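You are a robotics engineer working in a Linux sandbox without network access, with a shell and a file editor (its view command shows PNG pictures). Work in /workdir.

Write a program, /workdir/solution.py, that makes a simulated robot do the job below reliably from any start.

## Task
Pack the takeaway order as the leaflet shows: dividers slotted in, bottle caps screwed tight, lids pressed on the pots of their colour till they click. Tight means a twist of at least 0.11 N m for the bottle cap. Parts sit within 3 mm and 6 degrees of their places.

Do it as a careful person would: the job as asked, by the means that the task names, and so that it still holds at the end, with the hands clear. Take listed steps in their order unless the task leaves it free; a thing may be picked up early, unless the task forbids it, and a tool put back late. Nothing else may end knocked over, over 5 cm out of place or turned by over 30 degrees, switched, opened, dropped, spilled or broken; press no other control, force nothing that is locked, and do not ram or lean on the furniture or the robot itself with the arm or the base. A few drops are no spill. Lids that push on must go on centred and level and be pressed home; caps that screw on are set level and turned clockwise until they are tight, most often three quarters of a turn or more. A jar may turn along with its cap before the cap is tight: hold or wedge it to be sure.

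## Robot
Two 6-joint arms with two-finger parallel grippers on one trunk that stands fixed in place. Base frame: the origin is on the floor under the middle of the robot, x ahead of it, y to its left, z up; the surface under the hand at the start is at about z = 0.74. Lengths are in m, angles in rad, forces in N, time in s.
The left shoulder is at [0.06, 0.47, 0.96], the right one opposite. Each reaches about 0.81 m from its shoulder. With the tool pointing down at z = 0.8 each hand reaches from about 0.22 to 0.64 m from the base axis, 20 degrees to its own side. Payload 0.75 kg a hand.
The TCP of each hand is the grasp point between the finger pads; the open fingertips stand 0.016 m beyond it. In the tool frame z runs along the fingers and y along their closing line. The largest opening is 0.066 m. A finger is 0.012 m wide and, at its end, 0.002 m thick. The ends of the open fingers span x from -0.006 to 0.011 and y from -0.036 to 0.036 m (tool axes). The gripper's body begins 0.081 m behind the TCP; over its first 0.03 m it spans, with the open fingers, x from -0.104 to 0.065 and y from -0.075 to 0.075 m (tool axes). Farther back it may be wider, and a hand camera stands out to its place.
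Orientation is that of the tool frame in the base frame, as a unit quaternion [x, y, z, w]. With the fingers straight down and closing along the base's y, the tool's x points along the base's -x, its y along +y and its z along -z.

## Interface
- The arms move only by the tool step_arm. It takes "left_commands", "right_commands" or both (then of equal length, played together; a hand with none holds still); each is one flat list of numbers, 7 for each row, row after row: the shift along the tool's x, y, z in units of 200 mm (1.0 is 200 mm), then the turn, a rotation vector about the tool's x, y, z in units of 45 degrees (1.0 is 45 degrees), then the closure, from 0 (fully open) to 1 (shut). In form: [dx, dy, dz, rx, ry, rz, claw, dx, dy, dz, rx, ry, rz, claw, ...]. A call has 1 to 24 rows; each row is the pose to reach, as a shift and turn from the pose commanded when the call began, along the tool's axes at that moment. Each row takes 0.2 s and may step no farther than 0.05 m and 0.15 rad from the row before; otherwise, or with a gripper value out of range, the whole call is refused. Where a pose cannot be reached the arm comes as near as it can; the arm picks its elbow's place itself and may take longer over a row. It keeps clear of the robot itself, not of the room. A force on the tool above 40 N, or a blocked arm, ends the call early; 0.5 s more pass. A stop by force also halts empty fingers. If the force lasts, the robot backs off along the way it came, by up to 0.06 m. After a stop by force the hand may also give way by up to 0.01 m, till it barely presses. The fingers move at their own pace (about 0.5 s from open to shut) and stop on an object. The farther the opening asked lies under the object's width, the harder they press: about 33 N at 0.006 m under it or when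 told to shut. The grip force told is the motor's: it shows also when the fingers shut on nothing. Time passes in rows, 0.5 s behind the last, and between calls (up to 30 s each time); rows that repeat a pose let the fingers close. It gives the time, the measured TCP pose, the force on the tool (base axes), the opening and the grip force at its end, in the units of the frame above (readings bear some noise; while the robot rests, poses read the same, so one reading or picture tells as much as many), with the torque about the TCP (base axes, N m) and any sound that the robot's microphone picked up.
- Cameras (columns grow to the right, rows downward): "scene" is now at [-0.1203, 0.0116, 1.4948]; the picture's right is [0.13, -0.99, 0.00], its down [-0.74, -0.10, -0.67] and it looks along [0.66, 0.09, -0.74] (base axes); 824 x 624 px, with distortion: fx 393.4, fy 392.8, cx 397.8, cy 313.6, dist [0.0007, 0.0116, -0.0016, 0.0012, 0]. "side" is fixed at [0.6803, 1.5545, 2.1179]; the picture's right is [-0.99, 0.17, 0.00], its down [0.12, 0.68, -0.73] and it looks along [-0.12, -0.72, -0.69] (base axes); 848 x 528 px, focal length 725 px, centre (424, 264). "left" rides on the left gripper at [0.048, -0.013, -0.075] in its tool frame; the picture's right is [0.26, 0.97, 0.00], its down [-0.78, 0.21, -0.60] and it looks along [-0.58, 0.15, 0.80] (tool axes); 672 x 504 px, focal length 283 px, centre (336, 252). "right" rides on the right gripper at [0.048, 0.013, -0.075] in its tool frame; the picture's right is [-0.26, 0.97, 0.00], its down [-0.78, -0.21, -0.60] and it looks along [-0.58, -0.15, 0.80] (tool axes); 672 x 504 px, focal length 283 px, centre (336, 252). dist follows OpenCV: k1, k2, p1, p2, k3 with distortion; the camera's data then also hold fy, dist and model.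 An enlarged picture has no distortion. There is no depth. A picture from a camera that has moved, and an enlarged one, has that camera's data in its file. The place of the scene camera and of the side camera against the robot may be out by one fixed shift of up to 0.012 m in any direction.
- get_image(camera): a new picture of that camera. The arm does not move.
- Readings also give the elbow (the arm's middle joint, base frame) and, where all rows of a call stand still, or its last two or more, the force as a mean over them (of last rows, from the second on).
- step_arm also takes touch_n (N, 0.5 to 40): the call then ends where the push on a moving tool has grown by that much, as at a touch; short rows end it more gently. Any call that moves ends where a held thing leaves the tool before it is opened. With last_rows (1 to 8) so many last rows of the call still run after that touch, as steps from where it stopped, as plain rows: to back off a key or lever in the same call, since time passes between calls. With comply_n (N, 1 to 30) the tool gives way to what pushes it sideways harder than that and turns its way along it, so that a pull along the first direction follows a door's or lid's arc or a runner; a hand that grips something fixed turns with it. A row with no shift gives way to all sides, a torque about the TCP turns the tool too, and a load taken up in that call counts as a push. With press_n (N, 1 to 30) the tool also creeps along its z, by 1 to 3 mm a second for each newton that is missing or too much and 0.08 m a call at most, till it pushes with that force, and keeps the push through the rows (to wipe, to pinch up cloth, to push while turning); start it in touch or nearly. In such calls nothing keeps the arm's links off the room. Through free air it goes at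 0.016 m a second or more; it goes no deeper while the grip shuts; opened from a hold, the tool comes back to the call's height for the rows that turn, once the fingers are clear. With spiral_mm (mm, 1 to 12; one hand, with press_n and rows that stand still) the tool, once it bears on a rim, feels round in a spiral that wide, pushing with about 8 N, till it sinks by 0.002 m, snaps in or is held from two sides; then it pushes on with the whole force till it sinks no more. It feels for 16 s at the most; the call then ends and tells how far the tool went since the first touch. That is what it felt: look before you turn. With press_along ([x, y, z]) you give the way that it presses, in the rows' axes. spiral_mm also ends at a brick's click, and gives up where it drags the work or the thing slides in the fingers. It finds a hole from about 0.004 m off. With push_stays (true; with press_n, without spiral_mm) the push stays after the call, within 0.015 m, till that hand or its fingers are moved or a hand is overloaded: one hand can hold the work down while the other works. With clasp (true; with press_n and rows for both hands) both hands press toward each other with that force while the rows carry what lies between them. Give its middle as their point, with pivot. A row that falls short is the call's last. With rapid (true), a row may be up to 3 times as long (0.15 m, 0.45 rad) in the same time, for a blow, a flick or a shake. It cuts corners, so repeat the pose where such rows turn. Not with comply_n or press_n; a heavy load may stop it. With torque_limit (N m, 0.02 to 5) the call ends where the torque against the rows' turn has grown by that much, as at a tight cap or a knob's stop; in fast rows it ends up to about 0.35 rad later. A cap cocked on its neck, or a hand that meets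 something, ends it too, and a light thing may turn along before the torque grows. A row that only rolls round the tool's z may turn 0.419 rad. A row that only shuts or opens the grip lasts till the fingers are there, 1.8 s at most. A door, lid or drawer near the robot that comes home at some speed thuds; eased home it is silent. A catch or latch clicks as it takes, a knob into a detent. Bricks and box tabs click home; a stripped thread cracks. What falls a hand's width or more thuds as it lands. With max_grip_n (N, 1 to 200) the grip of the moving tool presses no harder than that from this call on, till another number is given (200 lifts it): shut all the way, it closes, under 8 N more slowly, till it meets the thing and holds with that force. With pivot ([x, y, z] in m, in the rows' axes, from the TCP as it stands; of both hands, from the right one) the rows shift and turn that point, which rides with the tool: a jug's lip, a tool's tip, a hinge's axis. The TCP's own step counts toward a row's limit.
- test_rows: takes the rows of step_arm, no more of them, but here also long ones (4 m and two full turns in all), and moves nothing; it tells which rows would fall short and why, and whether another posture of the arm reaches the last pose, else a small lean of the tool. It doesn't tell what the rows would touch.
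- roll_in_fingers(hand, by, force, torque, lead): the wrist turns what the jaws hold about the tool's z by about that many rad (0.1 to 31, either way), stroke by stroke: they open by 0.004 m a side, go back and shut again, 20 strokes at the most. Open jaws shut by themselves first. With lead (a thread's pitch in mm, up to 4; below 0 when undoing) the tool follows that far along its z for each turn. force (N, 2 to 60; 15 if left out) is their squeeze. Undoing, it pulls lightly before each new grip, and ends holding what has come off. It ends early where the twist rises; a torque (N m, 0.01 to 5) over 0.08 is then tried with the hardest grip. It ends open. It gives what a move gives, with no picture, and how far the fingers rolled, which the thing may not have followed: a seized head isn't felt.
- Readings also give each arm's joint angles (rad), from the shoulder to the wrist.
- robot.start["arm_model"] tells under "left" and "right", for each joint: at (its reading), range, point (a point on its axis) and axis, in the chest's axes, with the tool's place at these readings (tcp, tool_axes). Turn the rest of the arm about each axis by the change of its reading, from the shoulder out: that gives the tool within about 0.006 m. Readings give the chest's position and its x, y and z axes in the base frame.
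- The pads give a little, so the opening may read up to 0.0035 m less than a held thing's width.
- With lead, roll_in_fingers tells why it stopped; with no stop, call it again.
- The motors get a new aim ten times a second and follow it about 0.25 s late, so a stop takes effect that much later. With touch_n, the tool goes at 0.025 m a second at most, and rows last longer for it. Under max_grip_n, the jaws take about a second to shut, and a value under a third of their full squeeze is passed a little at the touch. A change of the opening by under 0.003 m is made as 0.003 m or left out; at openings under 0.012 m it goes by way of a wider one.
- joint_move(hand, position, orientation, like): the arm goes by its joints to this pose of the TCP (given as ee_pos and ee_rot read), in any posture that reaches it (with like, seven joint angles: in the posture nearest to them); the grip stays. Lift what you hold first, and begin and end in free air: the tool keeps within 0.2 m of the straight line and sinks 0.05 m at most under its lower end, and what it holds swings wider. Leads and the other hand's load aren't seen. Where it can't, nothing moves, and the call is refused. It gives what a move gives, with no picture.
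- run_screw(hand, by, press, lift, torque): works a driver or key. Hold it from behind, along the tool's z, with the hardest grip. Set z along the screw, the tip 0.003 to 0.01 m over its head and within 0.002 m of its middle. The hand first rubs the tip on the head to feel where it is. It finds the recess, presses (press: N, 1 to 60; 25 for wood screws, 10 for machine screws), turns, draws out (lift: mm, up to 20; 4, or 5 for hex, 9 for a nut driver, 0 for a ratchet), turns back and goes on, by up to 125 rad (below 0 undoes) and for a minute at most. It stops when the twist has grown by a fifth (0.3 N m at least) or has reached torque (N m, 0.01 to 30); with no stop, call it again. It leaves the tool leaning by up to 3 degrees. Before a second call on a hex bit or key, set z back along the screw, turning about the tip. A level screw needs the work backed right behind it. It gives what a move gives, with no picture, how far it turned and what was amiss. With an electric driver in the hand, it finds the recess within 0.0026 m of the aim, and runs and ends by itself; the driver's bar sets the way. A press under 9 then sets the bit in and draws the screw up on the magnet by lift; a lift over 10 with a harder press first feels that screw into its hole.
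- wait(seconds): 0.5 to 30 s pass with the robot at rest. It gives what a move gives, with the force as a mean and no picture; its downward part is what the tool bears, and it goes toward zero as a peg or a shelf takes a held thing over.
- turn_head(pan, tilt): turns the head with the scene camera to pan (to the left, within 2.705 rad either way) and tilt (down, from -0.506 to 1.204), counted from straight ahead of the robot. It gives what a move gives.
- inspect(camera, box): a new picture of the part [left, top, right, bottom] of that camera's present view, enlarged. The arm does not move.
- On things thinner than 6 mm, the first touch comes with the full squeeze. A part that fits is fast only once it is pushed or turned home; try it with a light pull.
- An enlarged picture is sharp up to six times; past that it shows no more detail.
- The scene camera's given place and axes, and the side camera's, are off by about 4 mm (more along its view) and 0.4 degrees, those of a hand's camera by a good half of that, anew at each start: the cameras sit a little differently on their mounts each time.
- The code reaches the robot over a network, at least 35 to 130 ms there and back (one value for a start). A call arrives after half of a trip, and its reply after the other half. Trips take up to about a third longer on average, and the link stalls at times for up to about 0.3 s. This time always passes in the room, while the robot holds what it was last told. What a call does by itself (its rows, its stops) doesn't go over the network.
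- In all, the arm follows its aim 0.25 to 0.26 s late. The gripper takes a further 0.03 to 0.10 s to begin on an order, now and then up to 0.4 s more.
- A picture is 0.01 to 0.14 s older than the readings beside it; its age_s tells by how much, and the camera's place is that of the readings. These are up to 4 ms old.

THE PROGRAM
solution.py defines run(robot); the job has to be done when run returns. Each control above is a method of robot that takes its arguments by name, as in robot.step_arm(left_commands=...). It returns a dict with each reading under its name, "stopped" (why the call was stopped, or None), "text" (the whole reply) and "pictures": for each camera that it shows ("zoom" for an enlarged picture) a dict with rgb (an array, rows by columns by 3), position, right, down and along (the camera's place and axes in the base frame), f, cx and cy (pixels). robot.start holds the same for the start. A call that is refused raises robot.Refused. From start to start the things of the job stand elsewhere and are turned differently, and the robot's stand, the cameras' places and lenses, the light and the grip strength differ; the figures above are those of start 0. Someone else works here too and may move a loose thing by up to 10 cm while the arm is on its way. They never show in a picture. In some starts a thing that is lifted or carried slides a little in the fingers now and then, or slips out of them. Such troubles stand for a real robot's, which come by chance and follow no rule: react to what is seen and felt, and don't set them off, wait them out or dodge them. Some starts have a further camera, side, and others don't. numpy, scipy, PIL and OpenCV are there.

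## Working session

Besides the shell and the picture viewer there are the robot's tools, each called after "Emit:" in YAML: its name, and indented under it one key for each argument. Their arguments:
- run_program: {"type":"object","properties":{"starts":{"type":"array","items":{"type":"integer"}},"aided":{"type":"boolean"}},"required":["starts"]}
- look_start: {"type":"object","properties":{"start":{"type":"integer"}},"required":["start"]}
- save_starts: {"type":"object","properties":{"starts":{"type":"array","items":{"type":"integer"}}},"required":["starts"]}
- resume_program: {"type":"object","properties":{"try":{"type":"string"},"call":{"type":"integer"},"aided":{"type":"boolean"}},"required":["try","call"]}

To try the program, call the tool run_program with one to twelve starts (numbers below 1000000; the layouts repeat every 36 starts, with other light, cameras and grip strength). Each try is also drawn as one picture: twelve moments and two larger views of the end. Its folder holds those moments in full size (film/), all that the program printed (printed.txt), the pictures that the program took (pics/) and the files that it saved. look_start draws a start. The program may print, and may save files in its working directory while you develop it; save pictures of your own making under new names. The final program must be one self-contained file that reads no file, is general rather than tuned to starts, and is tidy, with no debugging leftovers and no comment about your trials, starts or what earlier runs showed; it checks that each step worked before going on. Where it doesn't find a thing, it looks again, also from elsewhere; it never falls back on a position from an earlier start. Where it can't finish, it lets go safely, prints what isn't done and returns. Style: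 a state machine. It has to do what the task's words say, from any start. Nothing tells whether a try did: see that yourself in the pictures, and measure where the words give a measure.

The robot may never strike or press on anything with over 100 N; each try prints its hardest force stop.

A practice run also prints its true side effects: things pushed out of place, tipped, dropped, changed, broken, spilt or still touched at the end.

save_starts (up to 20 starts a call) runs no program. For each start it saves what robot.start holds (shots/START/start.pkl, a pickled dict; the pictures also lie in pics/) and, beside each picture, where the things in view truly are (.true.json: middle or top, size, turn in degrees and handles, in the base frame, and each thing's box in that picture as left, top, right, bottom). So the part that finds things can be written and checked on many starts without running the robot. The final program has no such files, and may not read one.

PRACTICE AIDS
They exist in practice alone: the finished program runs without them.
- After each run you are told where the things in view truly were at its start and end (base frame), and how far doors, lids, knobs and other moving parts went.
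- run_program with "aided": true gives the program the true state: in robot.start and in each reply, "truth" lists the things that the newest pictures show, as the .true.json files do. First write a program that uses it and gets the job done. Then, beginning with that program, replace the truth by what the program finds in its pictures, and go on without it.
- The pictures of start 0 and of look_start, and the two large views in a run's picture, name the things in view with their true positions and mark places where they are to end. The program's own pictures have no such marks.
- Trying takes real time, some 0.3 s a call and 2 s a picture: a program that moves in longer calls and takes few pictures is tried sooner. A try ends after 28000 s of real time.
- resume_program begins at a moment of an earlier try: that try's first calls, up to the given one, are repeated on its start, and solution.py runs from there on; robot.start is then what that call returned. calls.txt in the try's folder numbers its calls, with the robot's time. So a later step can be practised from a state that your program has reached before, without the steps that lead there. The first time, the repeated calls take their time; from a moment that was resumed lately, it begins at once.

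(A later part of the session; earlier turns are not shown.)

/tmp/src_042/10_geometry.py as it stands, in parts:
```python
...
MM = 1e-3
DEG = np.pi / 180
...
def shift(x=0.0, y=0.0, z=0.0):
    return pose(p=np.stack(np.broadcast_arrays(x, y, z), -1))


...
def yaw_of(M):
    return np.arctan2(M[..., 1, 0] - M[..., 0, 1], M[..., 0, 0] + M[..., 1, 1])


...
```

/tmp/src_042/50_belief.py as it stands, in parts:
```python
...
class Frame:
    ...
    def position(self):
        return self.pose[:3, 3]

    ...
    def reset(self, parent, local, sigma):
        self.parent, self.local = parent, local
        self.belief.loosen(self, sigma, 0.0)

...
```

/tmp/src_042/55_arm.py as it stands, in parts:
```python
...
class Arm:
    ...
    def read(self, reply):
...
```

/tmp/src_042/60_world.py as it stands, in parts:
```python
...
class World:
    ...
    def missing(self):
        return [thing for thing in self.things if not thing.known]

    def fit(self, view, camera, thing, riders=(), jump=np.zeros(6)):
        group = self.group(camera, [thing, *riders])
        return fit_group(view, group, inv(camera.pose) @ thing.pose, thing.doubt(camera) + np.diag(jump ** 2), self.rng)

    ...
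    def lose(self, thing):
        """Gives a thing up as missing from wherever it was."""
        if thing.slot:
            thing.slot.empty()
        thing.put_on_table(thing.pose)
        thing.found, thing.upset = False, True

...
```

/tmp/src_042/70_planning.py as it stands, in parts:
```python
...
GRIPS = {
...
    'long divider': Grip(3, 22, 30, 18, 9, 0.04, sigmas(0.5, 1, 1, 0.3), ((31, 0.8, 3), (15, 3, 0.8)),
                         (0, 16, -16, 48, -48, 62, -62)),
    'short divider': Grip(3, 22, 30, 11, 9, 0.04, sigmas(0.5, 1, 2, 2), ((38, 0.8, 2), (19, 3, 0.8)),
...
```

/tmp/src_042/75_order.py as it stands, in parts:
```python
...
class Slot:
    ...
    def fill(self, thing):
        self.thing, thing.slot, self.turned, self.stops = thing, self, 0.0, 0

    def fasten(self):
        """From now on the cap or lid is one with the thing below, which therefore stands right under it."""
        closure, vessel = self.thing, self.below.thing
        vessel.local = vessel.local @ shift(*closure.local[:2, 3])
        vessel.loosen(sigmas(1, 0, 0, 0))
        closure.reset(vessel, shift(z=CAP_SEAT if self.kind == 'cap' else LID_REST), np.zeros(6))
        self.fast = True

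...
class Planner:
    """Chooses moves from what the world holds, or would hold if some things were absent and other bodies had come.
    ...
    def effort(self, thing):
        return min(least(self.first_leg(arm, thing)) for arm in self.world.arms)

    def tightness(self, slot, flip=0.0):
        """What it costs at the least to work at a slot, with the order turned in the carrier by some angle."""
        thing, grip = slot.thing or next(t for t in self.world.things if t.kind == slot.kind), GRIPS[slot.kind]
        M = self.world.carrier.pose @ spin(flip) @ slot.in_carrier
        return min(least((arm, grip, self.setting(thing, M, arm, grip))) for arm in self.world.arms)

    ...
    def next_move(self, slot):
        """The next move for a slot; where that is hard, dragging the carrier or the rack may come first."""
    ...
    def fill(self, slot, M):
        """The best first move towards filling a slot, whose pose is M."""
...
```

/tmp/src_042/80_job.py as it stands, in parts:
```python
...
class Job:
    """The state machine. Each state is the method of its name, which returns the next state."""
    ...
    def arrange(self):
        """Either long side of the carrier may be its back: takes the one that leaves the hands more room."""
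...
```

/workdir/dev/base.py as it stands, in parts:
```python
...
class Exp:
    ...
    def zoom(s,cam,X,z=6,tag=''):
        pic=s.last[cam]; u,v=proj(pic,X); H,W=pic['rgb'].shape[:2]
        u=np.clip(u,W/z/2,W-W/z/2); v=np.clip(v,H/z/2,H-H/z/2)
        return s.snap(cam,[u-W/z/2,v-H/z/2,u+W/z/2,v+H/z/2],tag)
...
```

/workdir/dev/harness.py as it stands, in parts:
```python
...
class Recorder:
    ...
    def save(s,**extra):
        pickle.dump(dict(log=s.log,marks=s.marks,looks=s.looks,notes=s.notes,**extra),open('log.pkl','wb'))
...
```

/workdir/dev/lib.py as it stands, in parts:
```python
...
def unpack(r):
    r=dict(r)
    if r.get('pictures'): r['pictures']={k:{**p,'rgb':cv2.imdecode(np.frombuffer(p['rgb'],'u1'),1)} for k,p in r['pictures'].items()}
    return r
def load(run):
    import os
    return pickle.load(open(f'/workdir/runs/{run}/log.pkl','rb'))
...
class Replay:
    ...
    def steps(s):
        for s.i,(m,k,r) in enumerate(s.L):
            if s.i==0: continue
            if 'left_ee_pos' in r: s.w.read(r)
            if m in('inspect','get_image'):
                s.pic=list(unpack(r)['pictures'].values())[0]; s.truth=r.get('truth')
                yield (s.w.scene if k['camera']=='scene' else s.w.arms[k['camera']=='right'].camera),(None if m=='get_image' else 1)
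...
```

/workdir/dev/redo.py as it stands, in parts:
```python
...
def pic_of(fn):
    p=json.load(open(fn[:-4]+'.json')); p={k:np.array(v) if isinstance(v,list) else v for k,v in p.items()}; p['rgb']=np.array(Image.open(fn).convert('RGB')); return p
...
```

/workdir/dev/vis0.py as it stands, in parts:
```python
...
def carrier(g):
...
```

```bash
cd /workdir; python3 - <<'E'
from PIL import Image,ImageDraw
names=['828_right','832_right','836_right','845_zoom','851_zoom','857_zoom','863_zoom','865_zoom','871_right']
sheet=Image.new('RGB',(3*520,3*390))
for k,n in enumerate(names):
    im=Image.open(f'runs/042_start228/pics/{n}.png').convert('RGB').resize((520,390),Image.LANCZOS); ImageDraw.Draw(im).text((4,4),n,fill=(255,255,0))
    sheet.paste(im,(k%3*520,k//3*390))
sheet.save('/tmp/s228.png')
E
sed -n 28,300p src/60_world.py
```

```text
            break
    return kept


class World:
    """What is known of the robot and the things, and the looking that keeps it up to date."""

    def __init__(self, robot):
        self.robot = robot
        self.rng = np.random.default_rng(0)
        self.belief = Filter()
        self.arms = [Arm(self, name) for name in SIDES]
        pictures = robot.start['pictures']
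        self.scene = Camera(self.belief, 'scene', given_pose(pictures['scene']), sigmas(8, 10, 0.5, 0.5))
        self.cameras = [self.scene] + [arm.camera for arm in self.arms]
        for camera in self.cameras:
            camera.lens = View(pictures[camera.name], np.ones(3))
            camera.lens.rgb = None
            camera.grey = np.full(3, 128.0)
        self.things = [Thing(self.belief, kind) for kind in INVENTORY]
        self.carrier, self.leaflet, self.rack = self.things[:3]
        self.leaflet.local = spin(-np.pi / 2)
        for divider, slot in zip(self.things[3:6], RACK_SLOTS):
            divider.reset(self.rack, slot, sigmas(1, 0.4, 1, 0.5))
            divider.found = True
        self.table = np.array([[0.29, -0.25], [0.29, 0.25]])
        self.sounds = ''
        self.read(robot.start)

    def read(self, reply):
        self.sounds += reply.get('heard', '')
        for arm in self.arms:
            arm.read(reply)

    def photograph(self, camera, around=None):
        """A new picture, enlarged to the part that shows some points if they are given."""
        if around is None:
            reply = self.robot.get_image(camera=camera.name)
        else:
            lens = camera.lens
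            pixels = lens.project(carry(inv(camera.pose), around))
            low, high = np.clip(pixels.min(0), 0, lens.size), np.clip(pixels.max(0), 0, lens.size)
            size = lens.size * np.clip(((high - low + 12) / lens.size).max(), 1 / 5, 0.98)
            low = np.clip((low + high - size) / 2, 0, lens.size - size)
            reply = self.robot.inspect(camera=camera.name, box=[int(round(v)) for v in (*low, *(low + size))])
        self.sounds += reply.get('heard', '')
        return reply['pictures'][camera.name if around is None else 'zoom']

    def bodies(self, camera):
        """Everything that may stand in the way of a view: body, pose and the thing that it is, if any."""
        robot = [(PLATFORM, np.eye(4))] + [(body, M) for arm in self.arms for body, M in arm.bodies()
                                           if body is not arm.palm or camera is not arm.camera]
        return [(*part, None) for part in robot] + [(t.shape.body, t.pose, t) for t in self.things if t.known]

    def obstacles(self, *but):
        """What the hands have to keep clear of. A thing that is missing may well be where it was last seen."""
        standing = [t for t in self.things if not t.carried_by and not any(t is b or t.rides_on(b) for b in but)]
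        return [(PLATFORM, np.eye(4))] + [(t.shape.body, t.pose) for t in standing]

    def on_table(self, points):
        """Whether points lie over that part of the table which is spanned by the things that have stood on it."""
        feet = [carry(t.pose, t.shape.body.corners)[:, :2] for t in self.things if t.known and t.parent is None]
        feet = np.concatenate(feet + [self.table])
        hull = ConvexHull(feet)
        self.table = feet[hull.vertices]
        return np.all(points[..., :2] @ hull.equations[:, :2].T + hull.equations[:, 2] < 0, -1)

    def member(self, camera, thing, company, bodies):
        """A thing as one of a company that moves with its first, and the bodies that may hide it or blend with it."""
        C, M, shape = camera.pose, thing.pose, thing.shape
        ray = carry(M, shape.body.middle) - C[:3, 3]
        wide = np.arcsin(min(1, (shape.body.radius + 0.03) / norm(ray)))
        screens = []
        for body, B, other in bodies:
            towards = carry(B, body.middle) - C[:3, 3]
            apart = np.arccos(np.clip(ray @ towards / norm(ray) / norm(towards), -1, 1))
            near = norm(towards) < body.radius or apart < wide + np.arcsin(body.radius / norm(towards))
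            if near and other is not thing:
                blends = np.array([other is not None and other.shape.colour in ALIKE[c] for c in sorted(ALIKE)])
                screens.append((body, inv(B) @ C, blends, inv(B) @ M if other in company else None))
        return shape, inv(company[0].pose) @ M, screens

    def group(self, camera, company):
        bodies = self.bodies(camera)
        return [self.member(camera, thing, company, bodies) for thing in company]

    def riders(self, thing):
        return [other for other in self.things if other.rides_on(thing)]

    def closures(self, thing):
        return [other for other in self.things if other.parent is thing and other.fast]

    def top(self, thing):
        """The height of a thing with what rides on it."""
        return max(carry(inv(thing.pose) @ t.pose, t.shape.body.high)[2] for t in [thing, *self.riders(thing)])

    def missing(self):
        return [thing for thing in self.things if not thing.known]

    def fit(self, view, camera, thing, riders=(), jump=np.zeros(6)):
        group = self.group(camera, [thing, *riders])
        return fit_group(view, group, inv(camera.pose) @ thing.pose, thing.doubt(camera) + np.diag(jump ** 2), self.rng)

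    def in_view(self, camera, thing):
        """Whether enough of a thing should show to a camera."""
        group = self.group(camera, [thing, *self.closures(thing)])
        return len(Edges(camera.lens, group, inv(camera.pose) @ thing.pose)) >= 24

    def table_grey(self, camera, picture):
        view, C = View(picture, np.full(3, 128.0)), camera.pose
        pixels = np.stack(np.meshgrid(*[np.arange(8, n - 8, 12) for n in view.size]), -1).reshape(-1, 2)
        rays = np.c_[(pixels - view.centre) / view.f, np.ones(len(pixels))] @ C[:3, :3].T
        spots = C[:2, 3] + rays[:, :2] * (TABLE - C[2, 3]) / np.minimum(rays[:, 2:], -1e-3)
        free = ~view.covered([(body, inv(C) @ B) for body, B, *_ in self.bodies(camera)], 6)[pixels[:, 1], pixels[:, 0]]
        colours = view.rgb[pixels[:, 1], pixels[:, 0]]
        tint = np.abs(colours / (colours.mean(1, keepdims=True) + 1) - camera.grey / camera.grey.mean()).max(1)
        bare = free & (tint < 0.14) & np.all((spots > [0.27, -0.4]) & (spots < [0.8, 0.62]), 1)
        if bare.sum() > 40:
            camera.grey = np.median(colours[bare], 0)
        return camera.grey

    def absorb(self, A, fit, floor):
        self.belief.update(A, *fit.damped(floor))

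    def measure(self, view, camera, thing, focus):
        """Fits a thing near where it is expected, or else farther off, the more so if it is in focus.

        Only a good fit counts. A view from afar, or of a plate's edge, can't tell a jump; nor is one believed
        of a held thing that has just been seen.
        """
        closures, held = self.closures(thing), isinstance(thing.parent, Arm)
        eye = carry(inv(thing.pose), camera.position)
        blur = (0.15 + 400 / view.f) * norm(eye)
        floor = thing.shape.vagueness * sigmas(0.15 + 0.8 * blur, 0.3 + 0.8 * blur, 0.25, 0.1)
        edge_on = thing.shape.size[1] < 5 * MM and abs(eye[1]) < 0.02 + 0.2 * norm(eye)
        telling = norm(eye) < SHARP * view.f and not edge_on and not (held and thing.steady)
        fit = self.fit(view, camera, thing, closures, SLIDE * (held and telling))
        if fit is None:
            return
        fit.felt, doubt, jump = held, thing.doubt(camera), np.zeros(6)
        if held and telling and fit.evidence(floor, doubt + np.diag(SLIDE ** 2)) > fit.evidence(floor, doubt) + 2:
            jump = SLIDE
        step = SLIDE if held else SHOVE if thing.parent else in_axes_of(thing.pose, SHOVE * FLAT)
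        for scale, below, lead in ((1, 0.65 * (not held), 0.2), (3.5, 0.9 * focus, 0.12)):
            if telling and fit.expected >= 35 and fit.good * fit.share < below:
                wide = self.fit(view, camera, thing, closures, scale * step)
                if wide and wide.beats(fit, lead):
                    fit, jump = wide, scale * step
        if fit.good:
            thing.loosen(jump)
            thing.steady |= telling and fit.share > 0.7
            self.absorb(thing.sensitivity_from(camera), fit, floor)
        for member in (thing, *closures):
            member.fit = fit

    def gone(self, thing, enough=30):
        """Whether the latest picture lacks most edges of a thing and of what rides on it, or has them far off."""
        fits = [t.fit for t in [thing, *self.riders(thing)] if t.fit and not t.fast]
        expected = sum(fit.expected for fit in fits)
        far_off = thing.fit is not None and thing.fit.share > 0.8 and thing.fit.surprise > 30
        return expected >= enough and (far_off or sum(fit.matched for fit in fits) < 0.35 * expected)

    def lose(self, thing):
        """Gives a thing up as missing from wherever it was."""
        if thing.slot:
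            thing.slot.empty()
        thing.put_on_table(thing.pose)
        thing.found, thing.upset = False, True

    def measure_fingers(self, view, arm):
        for s, shape in FINGER_SHAPES.items():
            M = inv(arm.camera.local) @ shift(y=s * arm.opening / 2)
            A = np.zeros((6, len(self.belief.cov)))
            A[:, arm.camera.span] = -adjoint(inv(M))
            fit = fit_group(view, [(shape, np.eye(4), [])], M, A @ self.belief.cov @ A.T, self.rng)
            if fit and fit.good:
                self.absorb(A, fit, sigmas(0.15, 0.2, 0.15, 0.15))

    def lock(self, view, arm, things):
        """Roughly finds a hand camera's pose from all standing things at once, so that no single one misleads it."""
        camera, anchor = arm.camera, things[0]
        group, M = self.group(camera, things), inv(camera.pose) @ anchor.pose
        fit = fit_group(view, group, M, anchor.doubt(camera), self.rng)
        if fit and fit.share < 0.55:
            kept = self.belief.cov.copy()
            self.belief.loosen(arm.drift, 2 * JOINT_DRIFT)
            wide = fit_group(view, group, M, anchor.doubt(camera), self.rng)
            if wide.share > fit.share + 0.15:
                fit = wide
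            else:
                self.belief.cov = kept
        if fit and fit.share > 0.4:
            self.absorb(anchor.sensitivity_from(camera), fit, sigmas(1.5, 1.5, 0.4, 0.4))
        return fit is None or fit.share > 0.4 or Edges(view, group, M).spread(anchor.doubt(camera)) < 2.5

    def look(self, camera, around=None, focus=None):
        """Takes a picture, brings every thing in it up to date and searches it for those that are missing."""
        picture = self.photograph(camera, around)
        view = View(picture, self.table_grey(camera, picture))
        arm = camera.parent
        if arm and around is None and not arm.held:
            self.measure_fingers(view, arm)
        for thing in self.things:
            thing.fit = None
        known = [t for t in self.things if t.known and t is not self.leaflet]
        standing = [t for t in known if not t.carried_by]
        if arm and standing and not self.lock(view, arm, standing):
            return
        for thing in known:
            if not thing.fast:
                self.measure(view, camera, thing, thing is focus)
        for thing in known:
            near = norm(thing.position - camera.position) < SHARP * view.f
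            if thing.parent is None and (self.gone(thing) if thing is focus else near and self.gone(thing, 70)):
                self.lose(thing)
        for thing in self.things:
            if not thing.found:
                self.search(view, camera, thing)

    def search(self, view, camera, thing):
        """Tries its last place and the likeliest few others on the table for a missing thing and what rides on it."""
        to_camera, riders = inv(camera.pose), self.riders(thing)
        members = [(t.shape, inv(thing.pose) @ t.pose) for t in [thing, *riders]]
        scale = view.f / norm(carry(to_camera, [0.45, camera.position[1], TABLE]))
        covered = view.covered([(body, to_camera @ B) for body, B, _ in self.bodies(camera)], 2)
        colours = Colours(view, members, scale, covered)
        tried = [thing.pose]
        for rest in thing.rests:
            tried += distinct(self.proposals(view, to_camera, thing, rest, colours), 10)
        thing.found, best = True, None
        for M in tried:
            thing.put_on_table(M)
            fit = self.fit(view, camera, thing, riders)
            if (fit and fit.good and fit.matched >= 20 and (best is None or fit.support > best[0].support)
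                    and colours.merit(to_camera @ thing.pose @ from_twist(fit.twist), 2 * (fit.share - 0.6))):
                best = fit, thing.pose @ from_twist(fit.twist)
            if best and best[0].merit > 0.75 and not riders:
                break
        thing.found = best is not None
        thing.put_on_table(best[1] if best else tried[0])
        if best:
            thing.home = thing.pose if thing.home is None else thing.home
            thing.fit = self.fit(view, camera, thing, riders)
            if thing.fit and thing is not self.leaflet:
                thing.loosen(in_axes_of(thing.pose, sigmas(50, 0, 0, 0)))
                self.absorb(thing.sensitivity_from(camera), thing.fit, sigmas(0.8, 0.8, 0.4, 0.3))

    def proposals(self, view, to_camera, thing, rest, colours):
        """Poses on the table at which the picture has a thing's colour, the likeliest first."""
        shape = thing.shape
        step = np.clip(shape.body.radius / 8, 5 * MM, 10 * MM)
        x, y = np.meshgrid(*[np.arange(a, b, step) for a, b in zip(TABLE_LOW, TABLE_HIGH)])
        spots = np.c_[x.ravel(), y.ravel(), np.full(x.size, TABLE)]
        facing = yaw_of(thing.pose)
        seen = carry(to_camera, spots + carry(spin(facing) @ rest, shape.probes.mean(0)))
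        size = int(np.clip(view.f * shape.size[:2].min() / 2 / np.median(norm(seen, axis=1)), 3, 99))
        spots = spots[view.look_up(cv2.blur(np.float32(colours.right), (size, size)), seen) > 0.2]
        for other in self.things:
            if other.known:
                spots = spots[other.shape.body.distance(carry(inv(other.pose), spots + [0, 0, 2 * MM])) > 0.01]
        yaws = (-180, 180, 12) if fallen(rest) else (1,) if shape.round else YAWS.get(thing.kind, (-90, 90, 9))
        poses = upright(spots[:, None], facing + np.arange(*yaws) * DEG).reshape(-1, 4, 4) @ rest
        batches = np.array_split(poses, 1 + len(poses) // 4000)
        merit = np.concatenate([colours.merit(to_camera @ batch, 0.6) for batch in batches])
        order = np.argsort(-merit)[:1500]
        return poses[order[merit[order] > 0]]
```

View /tmp/s228.png

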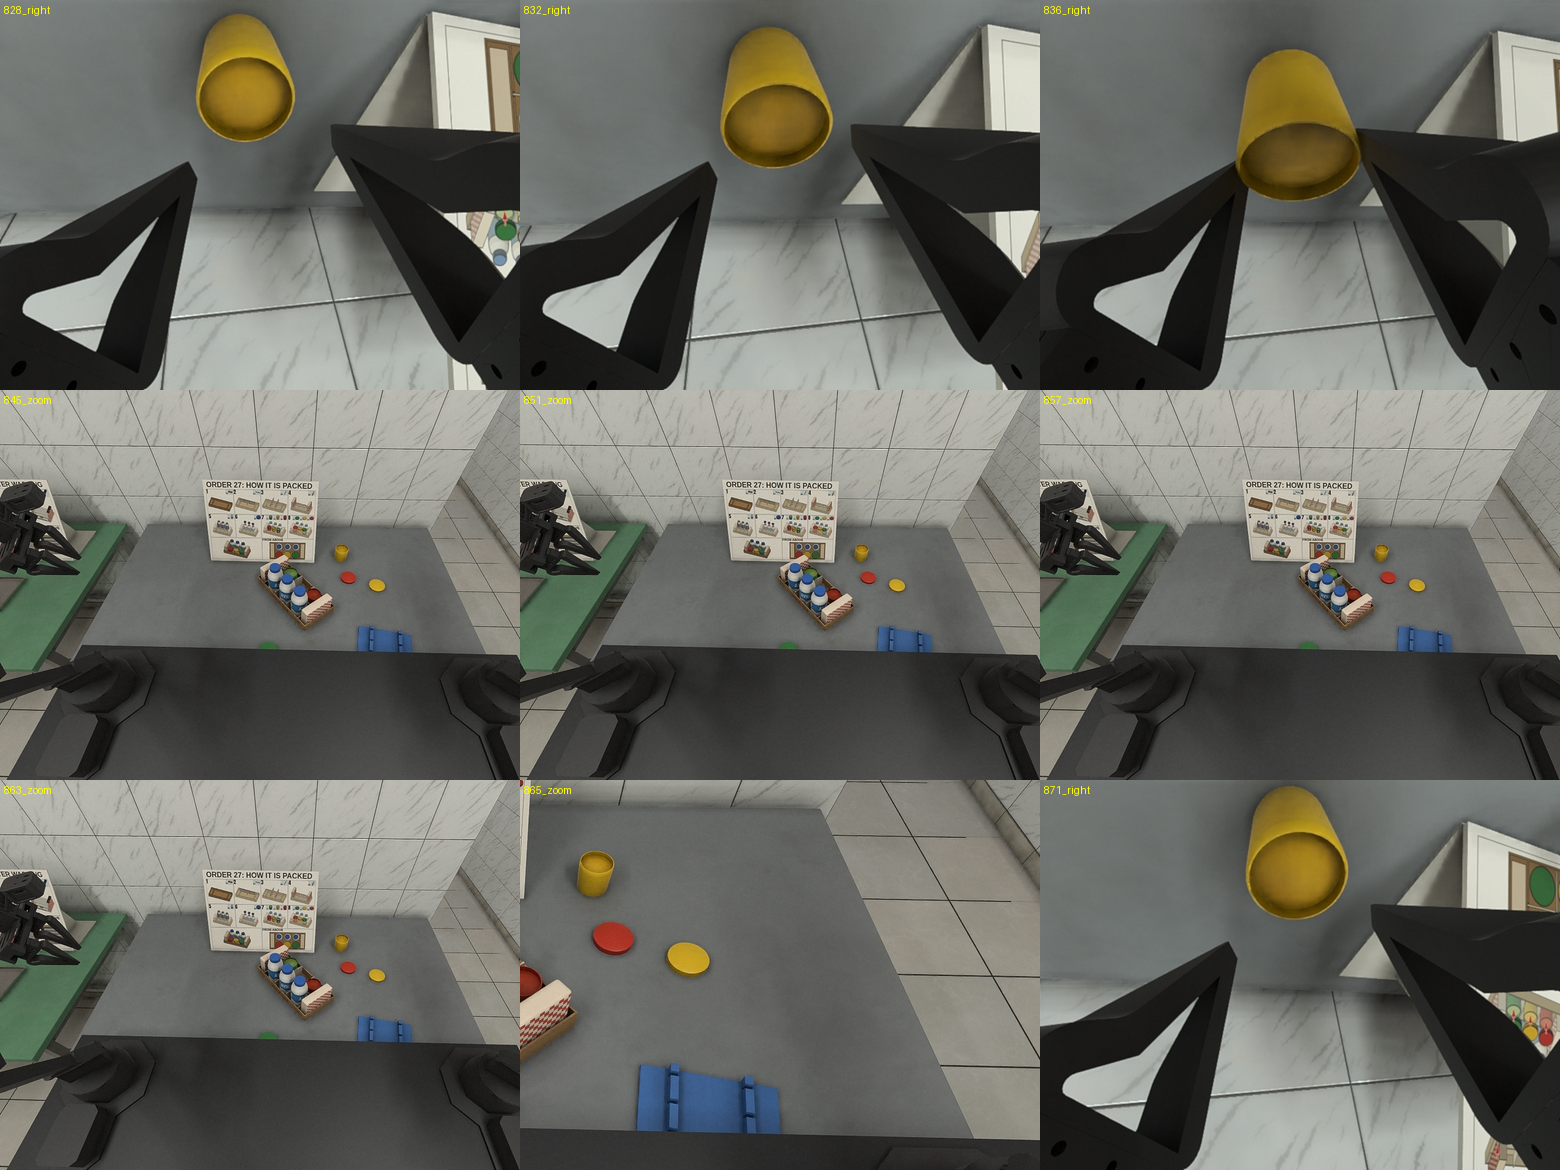

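```bash
cd /workdir; cat dev/redo.py; sed -n 18,92p src/75_order.py; sed -n 90,135p src/70_planning.py; grep -n "def rests" -A12 src/50_belief.py; grep -n "def put_on_table" -B2 -A12 src/50_belief.py; grep -n "TABLE_LOW" src/*.py | head -3
```

```text
"""Replays the first pictures of a plain try, with the readings of a logged one."""
exec(open('/workdir/dev/lib.py').read())
import os
def pic_of(fn):
    p=json.load(open(fn[:-4]+'.json')); p={k:np.array(v) if isinstance(v,list) else v for k,v in p.items()}; p['rgb']=np.array(Image.open(fn).convert('RGB')); return p
def replay(plain,logged,count,each=None):
    L=load(logged)['log']; files=sorted(glob.glob(f'/workdir/runs/{plain}/pics/*.png'))
    class R: start=unpack(L[0][2]); n=0; notes=[]; clock=0
    R.start['pictures']={c:pic_of(f'/workdir/runs/{plain}/pics/000_{c}.png') for c in('scene','left','right')}
    job=Job(R); w=job.world; w.read(L[1][2]); w.read(L[2][2]); pics=[]
    for fn in [f for f in files if not os.path.basename(f).startswith('000')][:count]:
        pic=pic_of(fn); cam=min(w.cameras,key=lambda c:norm(c.position-pic['position'])); w.photograph=lambda c,a=None:pic
        v=w.look(cam,1 if 'zoom' in fn else None); pics.append((cam,v,pic))
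        if each: each(job,os.path.basename(fn),cam,v,pic)
    return job,pics
FAR_SIDE = Body(box((-400, 400), (-400, 0), (-200, 400)))


@dataclass(eq=False)
class Slot:
    """A place that the leaflet shows: in the carrier, or on the thing in the slot below."""
    kind: str
    place: np.ndarray
    below: 'Slot' = None
    thing: Thing = None
    fast: bool = False          # whether the cap is tight or the lid has clicked
    turned: float = 0.0
    stops: int = 0              # strokes that the cap has resisted, or presses that the lid has
    nudges: int = 0
    tries: int = 0

    @property
    def in_carrier(self):
        return self.below.place @ self.place if self.below else self.place

    @property
    def miss(self):
        """How far, and by what angle, the thing is off its place."""
        middle, M = self.thing.shape.body.middle, inv(self.place) @ self.thing.local
        yaw = 0 if self.thing.shape.round else wrap(yaw_of(M), np.pi)
        return norm((carry(M, middle) - middle)[:2 if self.below else 3]), np.hypot(lean_of(M), yaw)

    @property
    def done(self):
        """The tolerance leaves a margin for what the cameras can't tell, and less of it after each correction."""
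        if self.thing is None or self.below:
            return self.fast
        distance, angle = self.miss
        return distance < min(1.7 + 0.25 * self.nudges, 2.8) * MM and angle < min(3 + 0.5 * self.nudges, 5.5) * DEG

    @property
    def askew(self):
        """Whether the thing has to be lifted and set anew."""
        distance, angle = self.miss
        if not self.below:
            return distance > 9 * MM or angle > 10 * DEG
        high = (self.thing.local - self.place)[2, 3] > 4 * MM
        return self.turned < np.pi and (distance > 2.5 * MM or angle > 6 * DEG or high or self.stops > 1)

    @property
    def snug(self):
        """Whether the cap has been run down its thread."""
        return self.turned > RUN_DOWN - 30 * DEG

    @property
    def due(self):
        return not self.done and self.tries < MOST_TRIES and (self.below is None or self.below.thing is not None)

    @property
    def lack(self):
        fault = 'is not in' if self.thing is None else 'is not fast' if self.below else 'is off its place'
        return f'a {self.kind} {fault}'

    def fill(self, thing):
        self.thing, thing.slot, self.turned, self.stops = thing, self, 0.0, 0

    def fasten(self):
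        """From now on the cap or lid is one with the thing below, which therefore stands right under it."""
        closure, vessel = self.thing, self.below.thing
        vessel.local = vessel.local @ shift(*closure.local[:2, 3])
        vessel.loosen(sigmas(1, 0, 0, 0))
        closure.reset(vessel, shift(z=CAP_SEAT if self.kind == 'cap' else LID_REST), np.zeros(6))
        self.fast = True

    def empty(self):
        self.thing.slot = None
        self.thing, self.fast = None, False


def leaflet_steps():
        if near.any():
            distances = body.distance(carry(inv(M) @ poses[near], points), far)
            least[near] = np.minimum(least[near], distances.min(1))
    return least


def reach_cost(arm, tools, rise):
    """How awkward it is for an arm to hold the tool at each pose and to lift it from there; infinite if it can't."""
    q = arm.joints_for(tools)
    fine = arm.reaches(tools, JOINT_SPARE) & arm.reaches(shift(z=rise) @ tools, 0.03)
    stretch = (np.maximum(q[..., 1] - 1.09, 0) / 0.018) ** 2 + (np.maximum(1.0 - q[..., 2], 0) / 0.25) ** 2
    return np.where(fine, stretch + (q[..., 5] / 2.2) ** 2, np.inf)


def stance_cost(arm, tools, opening, obstacles, target, rise):
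    """Like reach_cost, with what a narrow space around the hand adds. The fingers may come near the target."""
    cost = reach_cost(arm, tools, rise)
    fine = np.isfinite(cost)
    if fine.any():
        poses, palm, fingers = tools[fine], palm_points(arm), finger_points(opening)
        upper = np.concatenate([palm, fingers[fingers[:, 2] < -0.03]])
        room = np.min([clearance(poses, fingers, obstacles, 0.012),
                       clearance(poses, palm, obstacles + [target], 0.016) - 4 * MM,
                       carry(poses, upper)[..., 2].min(1) - TABLE - 4 * MM], 0)
        cost[fine] += np.where(room > 1 * MM, (np.maximum(9 * MM - room, 0) / (2.5 * MM)) ** 2, np.inf)
    return cost


def stances(arm, thing, grip, M, opening, obstacles, rise):
    """The cost of each grasp of a thing that rests at M, for each way in which it may be turned about its own z.

    The fingers come straight down, so a turn that would put one of them under a fallen thing is ruled out.
    """
    tools = M @ spin(turns_of(thing))[None] @ grip.grasps[:, None]
    cost, even = np.full(tools.shape[:2], np.inf), np.abs(tools[..., 2, 1] - grip.grasps[:, None, 2, 1]) < 4 * DEG
    cost[even] = stance_cost(arm, tools[even], opening * MM, obstacles, (thing.shape.body, M), rise)
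    return cost


def turns_of(thing):
    return HEADINGS if thing.shape.round else FLIPS


def sweep(arm, a, b, count):
    """Poses from a to b, swung round the shoulder, that tip nothing which is upright at both ends."""
    centre, ends = arm.base.position, []
135:    def rests(self):
136-        """The ways in which it may rest on the table."""
137-        return [np.eye(4)] + [self.shape.lying] * (self.upset and self.shape.lying is not None)
138-
139-    def region(self, scale):
140-        """Points round it, for an enlarged picture."""
141-        return carry(self.pose, scale * self.shape.body.corners)
142-
143-    def put_on_table(self, M):
144-        """Takes it to rest on the table, at about a pose."""
145-        if fallen(M) and self.shape.lying is not None:
146-            M = upright([*carry(M, self.shape.body.middle)[:2], TABLE], np.arctan2(M[1, 2], M[0, 2])) @ self.shape.lying
147-        else:
141-        return carry(self.pose, scale * self.shape.body.corners)
142-
143:    def put_on_table(self, M):
144-        """Takes it to rest on the table, at about a pose."""
145-        if fallen(M) and self.shape.lying is not None:
146-            M = upright([*carry(M, self.shape.body.middle)[:2], TABLE], np.arctan2(M[1, 2], M[0, 2])) @ self.shape.lying
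147-        else:
148-            M = upright([*M[:2, 3], TABLE], yaw_of(M))
149-        self.reset(None, M, in_axes_of(M, ON_TABLE))
150-
151-    @property
152-    def root(self):
153-        return self.parent.root if isinstance(self.parent, Thing) else self
154-
155-    def rides_on(self, other):
src/60_world.py:13:TABLE_LOW, TABLE_HIGH = np.array([0.17, -0.62]), np.array([0.86, 0.85])
src/60_world.py:279:        x, y = np.meshgrid(*[np.arange(a, b, step) for a, b in zip(TABLE_LOW, TABLE_HIGH)])
src/75_order.py:387:        x, y = np.meshgrid(*[np.arange(a, b, 0.02) for a, b in zip(TABLE_LOW, TABLE_HIGH)])
```

```bash
cd /workdir; export OMP_NUM_THREADS=1 OPENBLAS_NUM_THREADS=1; cat dev/surveys.py; sed -n 95,175p src/50_belief.py; grep -n "MOST_TRIES =" src/*.py; sed -n 40,72p src/70_planning.py
```

```text
"""surveys.py [N...] [-v]: repeats logged first surveys; missing things and ghosts after each picture."""
exec(open('/workdir/dev/lib.py').read())
def survey(n,verbose=False,upto=99):
    L=pickle.load(open(f'/workdir/surveys/{n}.pkl','rb'))
    class R: start=unpack(L[0][2])
    w=World(R); T={}; out=[]; t0=time.time(); ims=[]
    for _,_,r in L:
        for t in r.get('truth') or []: T[t['name'],tuple(np.round(t['centre'],2))]=t
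    ab=lambda t:t.kind[:2]+t.kind.split()[-1][0]*(' ' in t.kind)
    def ghosts():
        g=[]
        for t in w.things:
            own=[x for x in T.values() if KIND.get(x['name'],x['name'])==t.kind]
            if t.known and own and min(norm(carry(t.pose,[0,0,t.shape.size[2]/2])-x['centre']) for x in own)>0.028: g.append(ab(t))
        return g
    for m,k,r in L[1:]:
        if 'left_ee_pos' in r: w.read(r)
        if m in('inspect','get_image'):
            pic=list(unpack(r)['pictures'].values())[0]; w.photograph=lambda c,a=None: pic
            cam=w.scene if k['camera']=='scene' else w.arms[k['camera']=='right'].camera
            if len(out)==upto: return w,cam,pic
            globals()['SPY']=[]; v=w.look(cam,None if m=='get_image' else 1)
            for kind,M,fit,sh in SPY if '-s' in sys.argv else []:
                own=[x for x in T.values() if KIND.get(x['name'],x['name'])==kind]
                d=min(norm(carry(M,[0,0,SHAPES[kind].size[2]/2])-x['centre']) for x in own)/MM if own else -1
                open('/tmp/spy.txt','a').write('%s %d %s %.0f %d %d %.2f %.2f %.2f\n'%(n,len(out),kind.replace(' ','_'),d,fit.matched,fit.expected,*sh))
            out.append(','.join([ab(t) for t in w.things if not t.found]+['!'+g for g in ghosts()]))
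            if verbose: ims.append(overlay(w,cam,v,pic))
    print('%3s %4.1fs'%(n,time.time()-t0),' | '.join(out),flush=True)
    if verbose: sheet(ims)
if __name__=='__main__' and sys.argv[0].endswith('surveys.py'):
    ns=[a for a in sys.argv[1:] if a[0]!='-'] or sorted([f.split('/')[-1][:-4] for f in glob.glob('/workdir/surveys/*.pkl')],key=int)
    if '-a' in sys.argv: ns=ns[::2]
    if '-b' in sys.argv: ns=ns[1::2]
    for n in ns: survey(n,'-v' in sys.argv)
        self.local, self.parent = (self.pose if parent is None else inv(parent.pose) @ self.pose), parent

    def reset(self, parent, local, sigma):
        self.parent, self.local = parent, local
        self.belief.loosen(self, sigma, 0.0)

    def loosen(self, sigma):
        self.belief.loosen(self, sigma)

    @property
    def carried_by(self):
        return self.parent.carried_by if isinstance(self.parent, Frame) else self.parent


class Thing(Frame):
    def __init__(self, belief, kind):
        super().__init__(belief, np.eye(4), sigmas(1, 1, 1, 1))
        self.kind, self.shape = kind, SHAPES[kind]
        self.found = False          # whether its pose on its parent can be trusted
        self.upset = False          # whether it has ever been lost, so that it may have fallen over
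        self.home = None            # its pose when it was first found
        self.slot = None            # its place in the carrier, once it is there
        self.origin = None          # its parent and its pose on that before it was last picked up
        self.steady = False         # whether it has been seen since the hand that holds it last moved
        self.fit = None             # how it showed in the latest picture that should have shown it

    @property
    def known(self):
        return self.found and (not isinstance(self.parent, Thing) or self.parent.known)

    @property
    def fast(self):
        """Whether it is a cap or a lid that has become one with the thing below."""
        return self.slot is not None and self.slot.fast

    @property
    def lies(self):
        return self.shape.lying is not None and fallen(self.pose)

    @property
    def rests(self):
        """The ways in which it may rest on the table."""
        return [np.eye(4)] + [self.shape.lying] * (self.upset and self.shape.lying is not None)

    def region(self, scale):
        """Points round it, for an enlarged picture."""
        return carry(self.pose, scale * self.shape.body.corners)

    def put_on_table(self, M):
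        """Takes it to rest on the table, at about a pose."""
        if fallen(M) and self.shape.lying is not None:
            M = upright([*carry(M, self.shape.body.middle)[:2], TABLE], np.arctan2(M[1, 2], M[0, 2])) @ self.shape.lying
        else:
            M = upright([*M[:2, 3], TABLE], yaw_of(M))
        self.reset(None, M, in_axes_of(M, ON_TABLE))

    @property
    def root(self):
        return self.parent.root if isinstance(self.parent, Thing) else self

    def rides_on(self, other):
        return self.parent is other or isinstance(self.parent, Thing) and self.parent.rides_on(other)


class Camera(Frame):
    def __init__(self, belief, name, local, sigma, parent=None):
        super().__init__(belief, local, sigma, parent)
        self.name = name
        self.lens = self.grey = None
src/75_order.py:13:MOST_TRIES = 20                 # moves for one slot

    def opening_for(self, thing):
        """The fingers come less wide for what stands in the carrier."""
        return self.width + (self.slack if thing.slot and not thing.slot.below else self.spare)

    def only(self, grasp):
        grip = replace(self)
        grip.grasps, grip.awkward = grasp[None], np.zeros(1)
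        return grip


GRIPS = {
    'carrier': Grip(3, 20, 30, 14, 12, 0.04, offsets=(0, 65, -65), leans=range(-36, 37, 9), handle=(0, 65, 0)),
    'rack': Grip(10, 11, 30, 16, 14, 0.05, offsets=(0, 20, -20), leans=range(-36, 37, 9), handle=(45, 0, 90)),
    'long divider': Grip(3, 22, 30, 18, 9, 0.04, sigmas(0.5, 1, 1, 0.3), ((31, 0.8, 3), (15, 3, 0.8)),
                         (0, 16, -16, 48, -48, 62, -62)),
    'short divider': Grip(3, 22, 30, 11, 9, 0.04, sigmas(0.5, 1, 2, 2), ((38, 0.8, 2), (19, 3, 0.8)),
                          (16, -16, 22, -22, 30, -30, 40, -40, 50, -50)),
    'toast': Grip(29, 52, 5, 24, 12, 0.05, sigmas(2.5, 0.7, 1.5, 1.5), ((38, 3, 1.5),), (0, 12, -12, 24, -24)),
    'bottle': Grip(54, 62, 25, 12, 9, 0.07, sigmas(2, 0.5, 0.7, 1), ((38, 2, 2),)),
    'cap': Grip(36, 3, 20, 18, 10, 0.035, sigmas(0.4, 2, 2, 1), ((8, 0.8, 0.8),)),
    **{c + ' pot': Grip(51, 39, 12, 14, 7, 0.035, sigmas(2, 0.5, 0.7, 1), ((38, 3, 3),)) for c in SAUCES},
    **{c + ' lid': Grip(58.5, 2, 12, 7.5, 5, 0.03, sigmas(0.4, 2.5, 2, 1), ((7, 0.8, 0.8),)) for c in SAUCES},
}
BY_CAP = replace(GRIPS['bottle'], width=36, height=112, force=60, spare=18, slack=12, rise=0.035)
BY_LID = replace(GRIPS['red pot'], width=58.5, height=47, spare=7.5, slack=5, rise=0.03)
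TIPPING = replace(GRIPS['toast'], spare=37, leans=(0, 12, -12, 24, -24), offsets=(0, 16, -16),
                  tilts=(*range(-54, -11, 6), *range(12, 55, 6)))
ON_ITS_SIDE = {kind: replace(grip, leans=np.outer((36, 43, 50, 57, 72, 90), (1, -1)), shares=(1, 0.7, 0.4))
               for kind, grip in GRIPS.items() if SHAPES[kind].lying is not None}
TWIST = Grip(36, 4.5, 60, 18, 14, 0.035)
THUMB = Grip(0, 10, 10, 0, 0, 0.035)
```

```bash
cd /workdir; export OMP_NUM_THREADS=1 OPENBLAS_NUM_THREADS=1; cat > /tmp/r228.py <<'E'
exec(open('/workdir/dev/redo.py').read())
run='042_start228'; D=f'/workdir/runs/{run}/pics/'
L=load('037_start27')['log']
class R: start=unpack(L[0][2]); n=0; notes=[]; clock=0
R.start['pictures']={c:pic_of(D+f'000_{c}.png') for c in('scene','left','right')}
job=Job(R); w=job.world; w.read(L[1][2]); w.read(L[2][2])
def look(n):
    pic=pic_of(D+n+'.png'); w.photograph=lambda c,a=None:pic
    w.look(w.scene,1)
first=[os.path.basename(f)[:-4] for f in sorted(glob.glob(D+'0*zoom.png'))[:4]]
for n in first: look(n)
pot=next(t for t in w.things if t.kind=='yellow pot'); print('first',pot.position.round(3),pot.known,'leaflet',w.leaflet.position.round(3),yaw_of(w.leaflet.pose)/DEG)
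# the packed state
slots=[s for st in job.steps[:7] for s in st]; used=[]
job.arrange()
for s in slots:
    if s.kind=='yellow pot' or 'lid' in s.kind: continue
    t=next(t for t in w.things if t.kind==s.kind and t not in used); used.append(t); t.found=True
    t.reset(s.below.thing if s.below else w.carrier,s.place,GRIPS[s.kind].play); s.fill(t)
    if s.below: s.fasten()
slot=next(s for s in job.slots if s.kind=='yellow pot')
pot.local=shift(z=0.15)@shift(-0.05,0.05)@pot.local if '-m' in sys.argv else pot.local
for k,base in enumerate((845,851,857,863)):
    w.lose(pot); w.lose(w.carrier)
    for j in range(4):
        look(f'{base+j}_zoom')
        print(base+j,pot.found,pot.lies,(pot.position/MM).round(1),pot.fit and (pot.fit.matched,pot.fit.expected),'ca',w.carrier.found,[t.kind for t in w.missing()])
    p=Planner(w); print('effort',p.effort(pot),'tight',p.tightness(slot),'move',p.next_move(slot).cost)
pickle.dump(pot.pose,open('/tmp/pot228.pkl','wb'))
for dx in np.arange(-12,13,4):
    row=[]
    for dy in np.arange(-12,13,4):
        M=pot.local.copy(); pot.local=shift(dx*MM,dy*MM)@M; row.append('%6.1f'%Planner(w).effort(pot)); pot.local=M
    print(dx,*row)
E
time python3 /tmp/r228.py; python3 /tmp/r228.py -m | head -22
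```

```text
first [ 0.656 -0.191  0.74 ] True leaflet [0.613 0.128 0.74 ] -89.98715034910195
845 True False [ 650.8 -190.6  740. ] (26, 27) ca True []
846 True False [ 650.7 -189.6  740. ] (66, 66) ca True []
847 True False [ 650.9 -189.8  739.9] (71, 71) ca True []
848 True False [ 650.9 -189.8  739.9] None ca True []
effort 1.5707591119752307 tight 2.2061050865163843 move 3.0577566796824325
851 True False [ 650.6 -189.9  740. ] (27, 27) ca True []
852 True False [ 650.5 -189.8  740. ] (66, 66) ca True []
853 True False [ 650.7 -189.8  739.9] (71, 71) ca True []
854 True False [ 650.7 -189.8  739.9] None ca True []
effort 1.5600999743065924 tight 2.17032758269393 move 3.0580063008078167
857 True False [ 650.2 -189.9  740. ] (27, 27) ca True []
858 True False [ 650.5 -189.7  740. ] (66, 66) ca True []
859 True False [ 650.7 -189.8  739.9] (71, 71) ca True []
860 True False [ 650.7 -189.8  739.9] None ca True []
effort 1.557924340013348 tight 2.1562035668366164 move 3.0682151014655497
863 True False [ 650.2 -189.9  740. ] (27, 27) ca True []
864 True False [ 650.5 -189.7  740. ] (66, 66) ca True []
865 True False [ 650.6 -189.8  739.9] (71, 71) ca True []
866 True False [ 650.6 -189.8  739.9] None ca True []
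effort 1.5552274750757649 tight 2.1357260547088144 move 3.087864993847825
-12    1.0    1.0    1.1    1.1    1.1    1.2    1.3
-8    1.1    1.1    1.1    1.2    1.3    1.4    1.4
-4    1.2    1.2    1.3    1.4    1.4    1.6    1.7
0    1.3    1.4    1.5    1.6    1.7    1.7    1.7
4    1.5    1.6    1.7    1.7    1.7    1.7    1.8
8    1.7    1.7    1.7    1.7    1.8    1.8    1.8
12    1.7    1.7    1.8    1.8    1.8    1.9    1.9
first [ 0.656 -0.191  0.74 ] True leaflet [0.613 0.128 0.74 ] -89.98715034910195
845 True False [ 650.8 -190.6  740. ] (26, 27) ca True []
846 True False [ 650.7 -189.6  740. ] (66, 66) ca True []
847 True False [ 650.9 -189.8  739.9] (71, 71) ca True []
848 True False [ 650.9 -189.8  739.9] None ca True []
effort 1.5733760583476504 tight 2.204783528207022 move 3.0910266770146544
851 True False [ 650.5 -190.   740. ] (27, 27) ca True []
852 True False [ 650.6 -189.9  740. ] (66, 66) ca True []
853 True False [ 650.8 -189.9  739.9] (71, 71) ca True []
854 True False [ 650.8 -189.9  739.9] None ca True []
effort 1.559568940354012 tight 2.1656353965886024 move 3.0625312062856507
857 True False [ 650.3 -190.   740. ] (27, 27) ca True []
858 True False [ 650.6 -189.9  740. ] (66, 66) ca True []
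859 True False [ 650.7 -190.   739.9] (71, 71) ca True []
860 True False [ 650.7 -190.   739.9] None ca True []
effort 1.5544300746858757 tight 2.1511022627269396 move 3.0710572682637793
863 True False [ 650.2 -190.   740. ] (27, 27) ca True []
864 True False [ 650.5 -189.9  740. ] (66, 66) ca True []
865 True False [ 650.6 -189.9  739.9] (71, 71) ca True []
866 True False [ 650.6 -189.9  739.9] None ca True []
effort 1.5527427973012977 tight 2.1299631432248765 move 3.096822795794073
-12    1.0    1.0    1.1    1.1    1.1    1.2    1.3
real	0m31.307s
user	0m30.493s
sys	0m0.712s
```

```bash
cd /workdir; export OMP_NUM_THREADS=1 OPENBLAS_NUM_THREADS=1; cat > /tmp/r228.py <<'E'
exec(open('/workdir/dev/redo.py').read())
run='042_start228'; D=f'/workdir/runs/{run}/pics/'
L=load('037_start27')['log']
class R: start=unpack(L[0][2]); n=0; notes=[]; clock=0
R.start['pictures']={c:pic_of(D+f'000_{c}.png') for c in('scene','left','right')}
job=Job(R); w=job.world; w.read(L[1][2]); w.read(L[2][2])
def look(n):
    fn=glob.glob(D+'%03d_*.png'%n)[0]; pic=pic_of(fn); w.photograph=lambda c,a=None:pic
    cam=min(w.cameras,key=lambda c:norm(c.position-pic['position']))
    w.look(cam,1 if 'zoom' in fn else None)
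first=[int(os.path.basename(f)[:3]) for f in sorted(glob.glob(D+'0??_*.png'))[4:10]]
for n in first: look(n)
pot=next(t for t in w.things if t.kind=='yellow pot'); print('first',first,pot.position.round(3),pot.known,'leaflet',w.leaflet.position.round(3),yaw_of(w.leaflet.pose)/DEG)
slots=[s for st in job.steps[:7] for s in st]; used=[]
job.arrange()
for s in slots:
    if s.kind=='yellow pot' or 'lid' in s.kind: continue
    t=next(t for t in w.things if t.kind==s.kind and t not in used); used.append(t); t.found=True
    t.reset(s.below.thing if s.below else w.carrier,s.place,GRIPS[s.kind].play); s.fill(t)
    if s.below: s.fasten()
slot=next(s for s in job.slots if s.kind=='yellow pot')
for k,base in enumerate((845,851,857,863)):
    w.lose(pot); w.lose(w.carrier)
    for j in range(6):
        t0=time.process_time(); look(base+j)
        print(base+j,'%.1fs'%(time.process_time()-t0),pot.found,pot.lies,(pot.position/MM).round(1),pot.fit and (pot.fit.matched,pot.fit.expected),'ca',w.carrier.found,(w.carrier.position/MM).round(),round(yaw_of(w.carrier.pose)/DEG),[t.kind for t in w.missing()])
    p=Planner(w); print('effort',p.effort(pot),'tight',p.tightness(slot),'move',p.next_move(slot).cost)
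E
time python3 /tmp/r228.py; python3 - <<'E'
from PIL import Image,ImageDraw
names=['849_left','850_right','867_left','868_right']
sheet=Image.new('RGB',(2*672,2*504))
for k,n in enumerate(names):
    im=Image.open(f'/workdir/runs/042_start228/pics/{n}.png').convert('RGB'); ImageDraw.Draw(im).text((4,4),n,fill=(255,255,0))
    sheet.paste(im,(k%2*672,k//2*504))
sheet.save('/tmp/s228.png')
E
```

```text
first [4, 6, 7, 8, 9, 10] [ 0.652 -0.187  0.74 ] True leaflet [0.613 0.128 0.74 ] -89.98715034910195
845 5.1s True False [ 647.1 -186.1  740. ] (26, 27) ca True [441.   2. 740.] 39 []
846 0.2s True False [ 647.2 -185.9  740. ] (66, 66) ca True [440.   2. 740.] 39 []
847 0.1s True False [ 647.6 -185.8  739.9] (71, 71) ca True [440.   3. 740.] 39 []
848 0.1s True False [ 647.6 -185.8  739.9] None ca True [440.   3. 740.] 39 []
849 0.6s True False [ 647.6 -185.7  739.9] (18, 24) ca True [440.   3. 740.] 39 []
850 0.5s True False [ 647.7 -185.6  739.9] (0, 33) ca True [440.   3. 740.] 39 []
effort 1.3577957854287803 tight 2.250331957660885 move 2.8027704478578794
851 4.9s True False [ 647.1 -185.6  740. ] (27, 27) ca True [440.   3. 740.] 39 []
852 0.2s True False [ 647.3 -185.5  740. ] (66, 66) ca True [440.   3. 740.] 39 []
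853 0.1s True False [ 647.5 -185.6  739.9] (71, 71) ca True [440.   3. 740.] 39 []
854 0.1s True False [ 647.5 -185.6  739.9] None ca True [440.   3. 740.] 39 []
855 0.2s True False [ 647.7 -185.5  739.9] (18, 24) ca True [440.   3. 740.] 39 []
856 0.6s True False [ 647.7 -185.5  739.9] (0, 33) ca True [440.   3. 740.] 39 []
effort 1.353681557421133 tight 2.19479752636093 move 2.809574470151101
857 4.9s True False [ 646.8 -185.4  740. ] (27, 27) ca True [440.   3. 740.] 39 []
858 0.2s True False [ 647.3 -185.6  740. ] (66, 66) ca True [440.   3. 740.] 39 []
859 0.1s True False [ 647.5 -185.8  739.9] (71, 71) ca True [440.   2. 740.] 39 []
860 0.1s True False [ 647.5 -185.8  739.9] None ca True [440.   2. 740.] 39 []
861 0.2s True False [ 647.6 -185.7  739.9] (19, 24) ca True [440.   3. 740.] 39 []
862 0.5s True False [ 647.6 -185.7  739.9] (0, 33) ca True [440.   3. 740.] 39 []
effort 1.3517003833549217 tight 2.1859690437258914 move 2.818416441007448
863 4.9s True False [ 646.9 -185.7  740. ] (27, 27) ca True [440.   3. 740.] 39 []
864 0.2s True False [ 647.3 -185.8  740. ] (66, 66) ca True [440.   3. 740.] 39 []
865 0.1s True False [ 647.4 -185.8  739.9] (71, 71) ca True [440.   2. 740.] 39 []
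866 0.1s True False [ 647.4 -185.8  739.9] None ca True [440.   2. 740.] 39 []
867 0.2s True False [ 647.6 -185.7  739.9] (19, 24) ca True [440.   3. 740.] 39 []
868 0.5s True False [ 647.6 -185.7  739.9] (0, 33) ca True [440.   3. 740.] 39 []
effort 1.3555405901546829 tight 2.1696670421226454 move 2.8380533302551756
real	0m35.759s
user	0m34.819s
sys	0m0.920s
```

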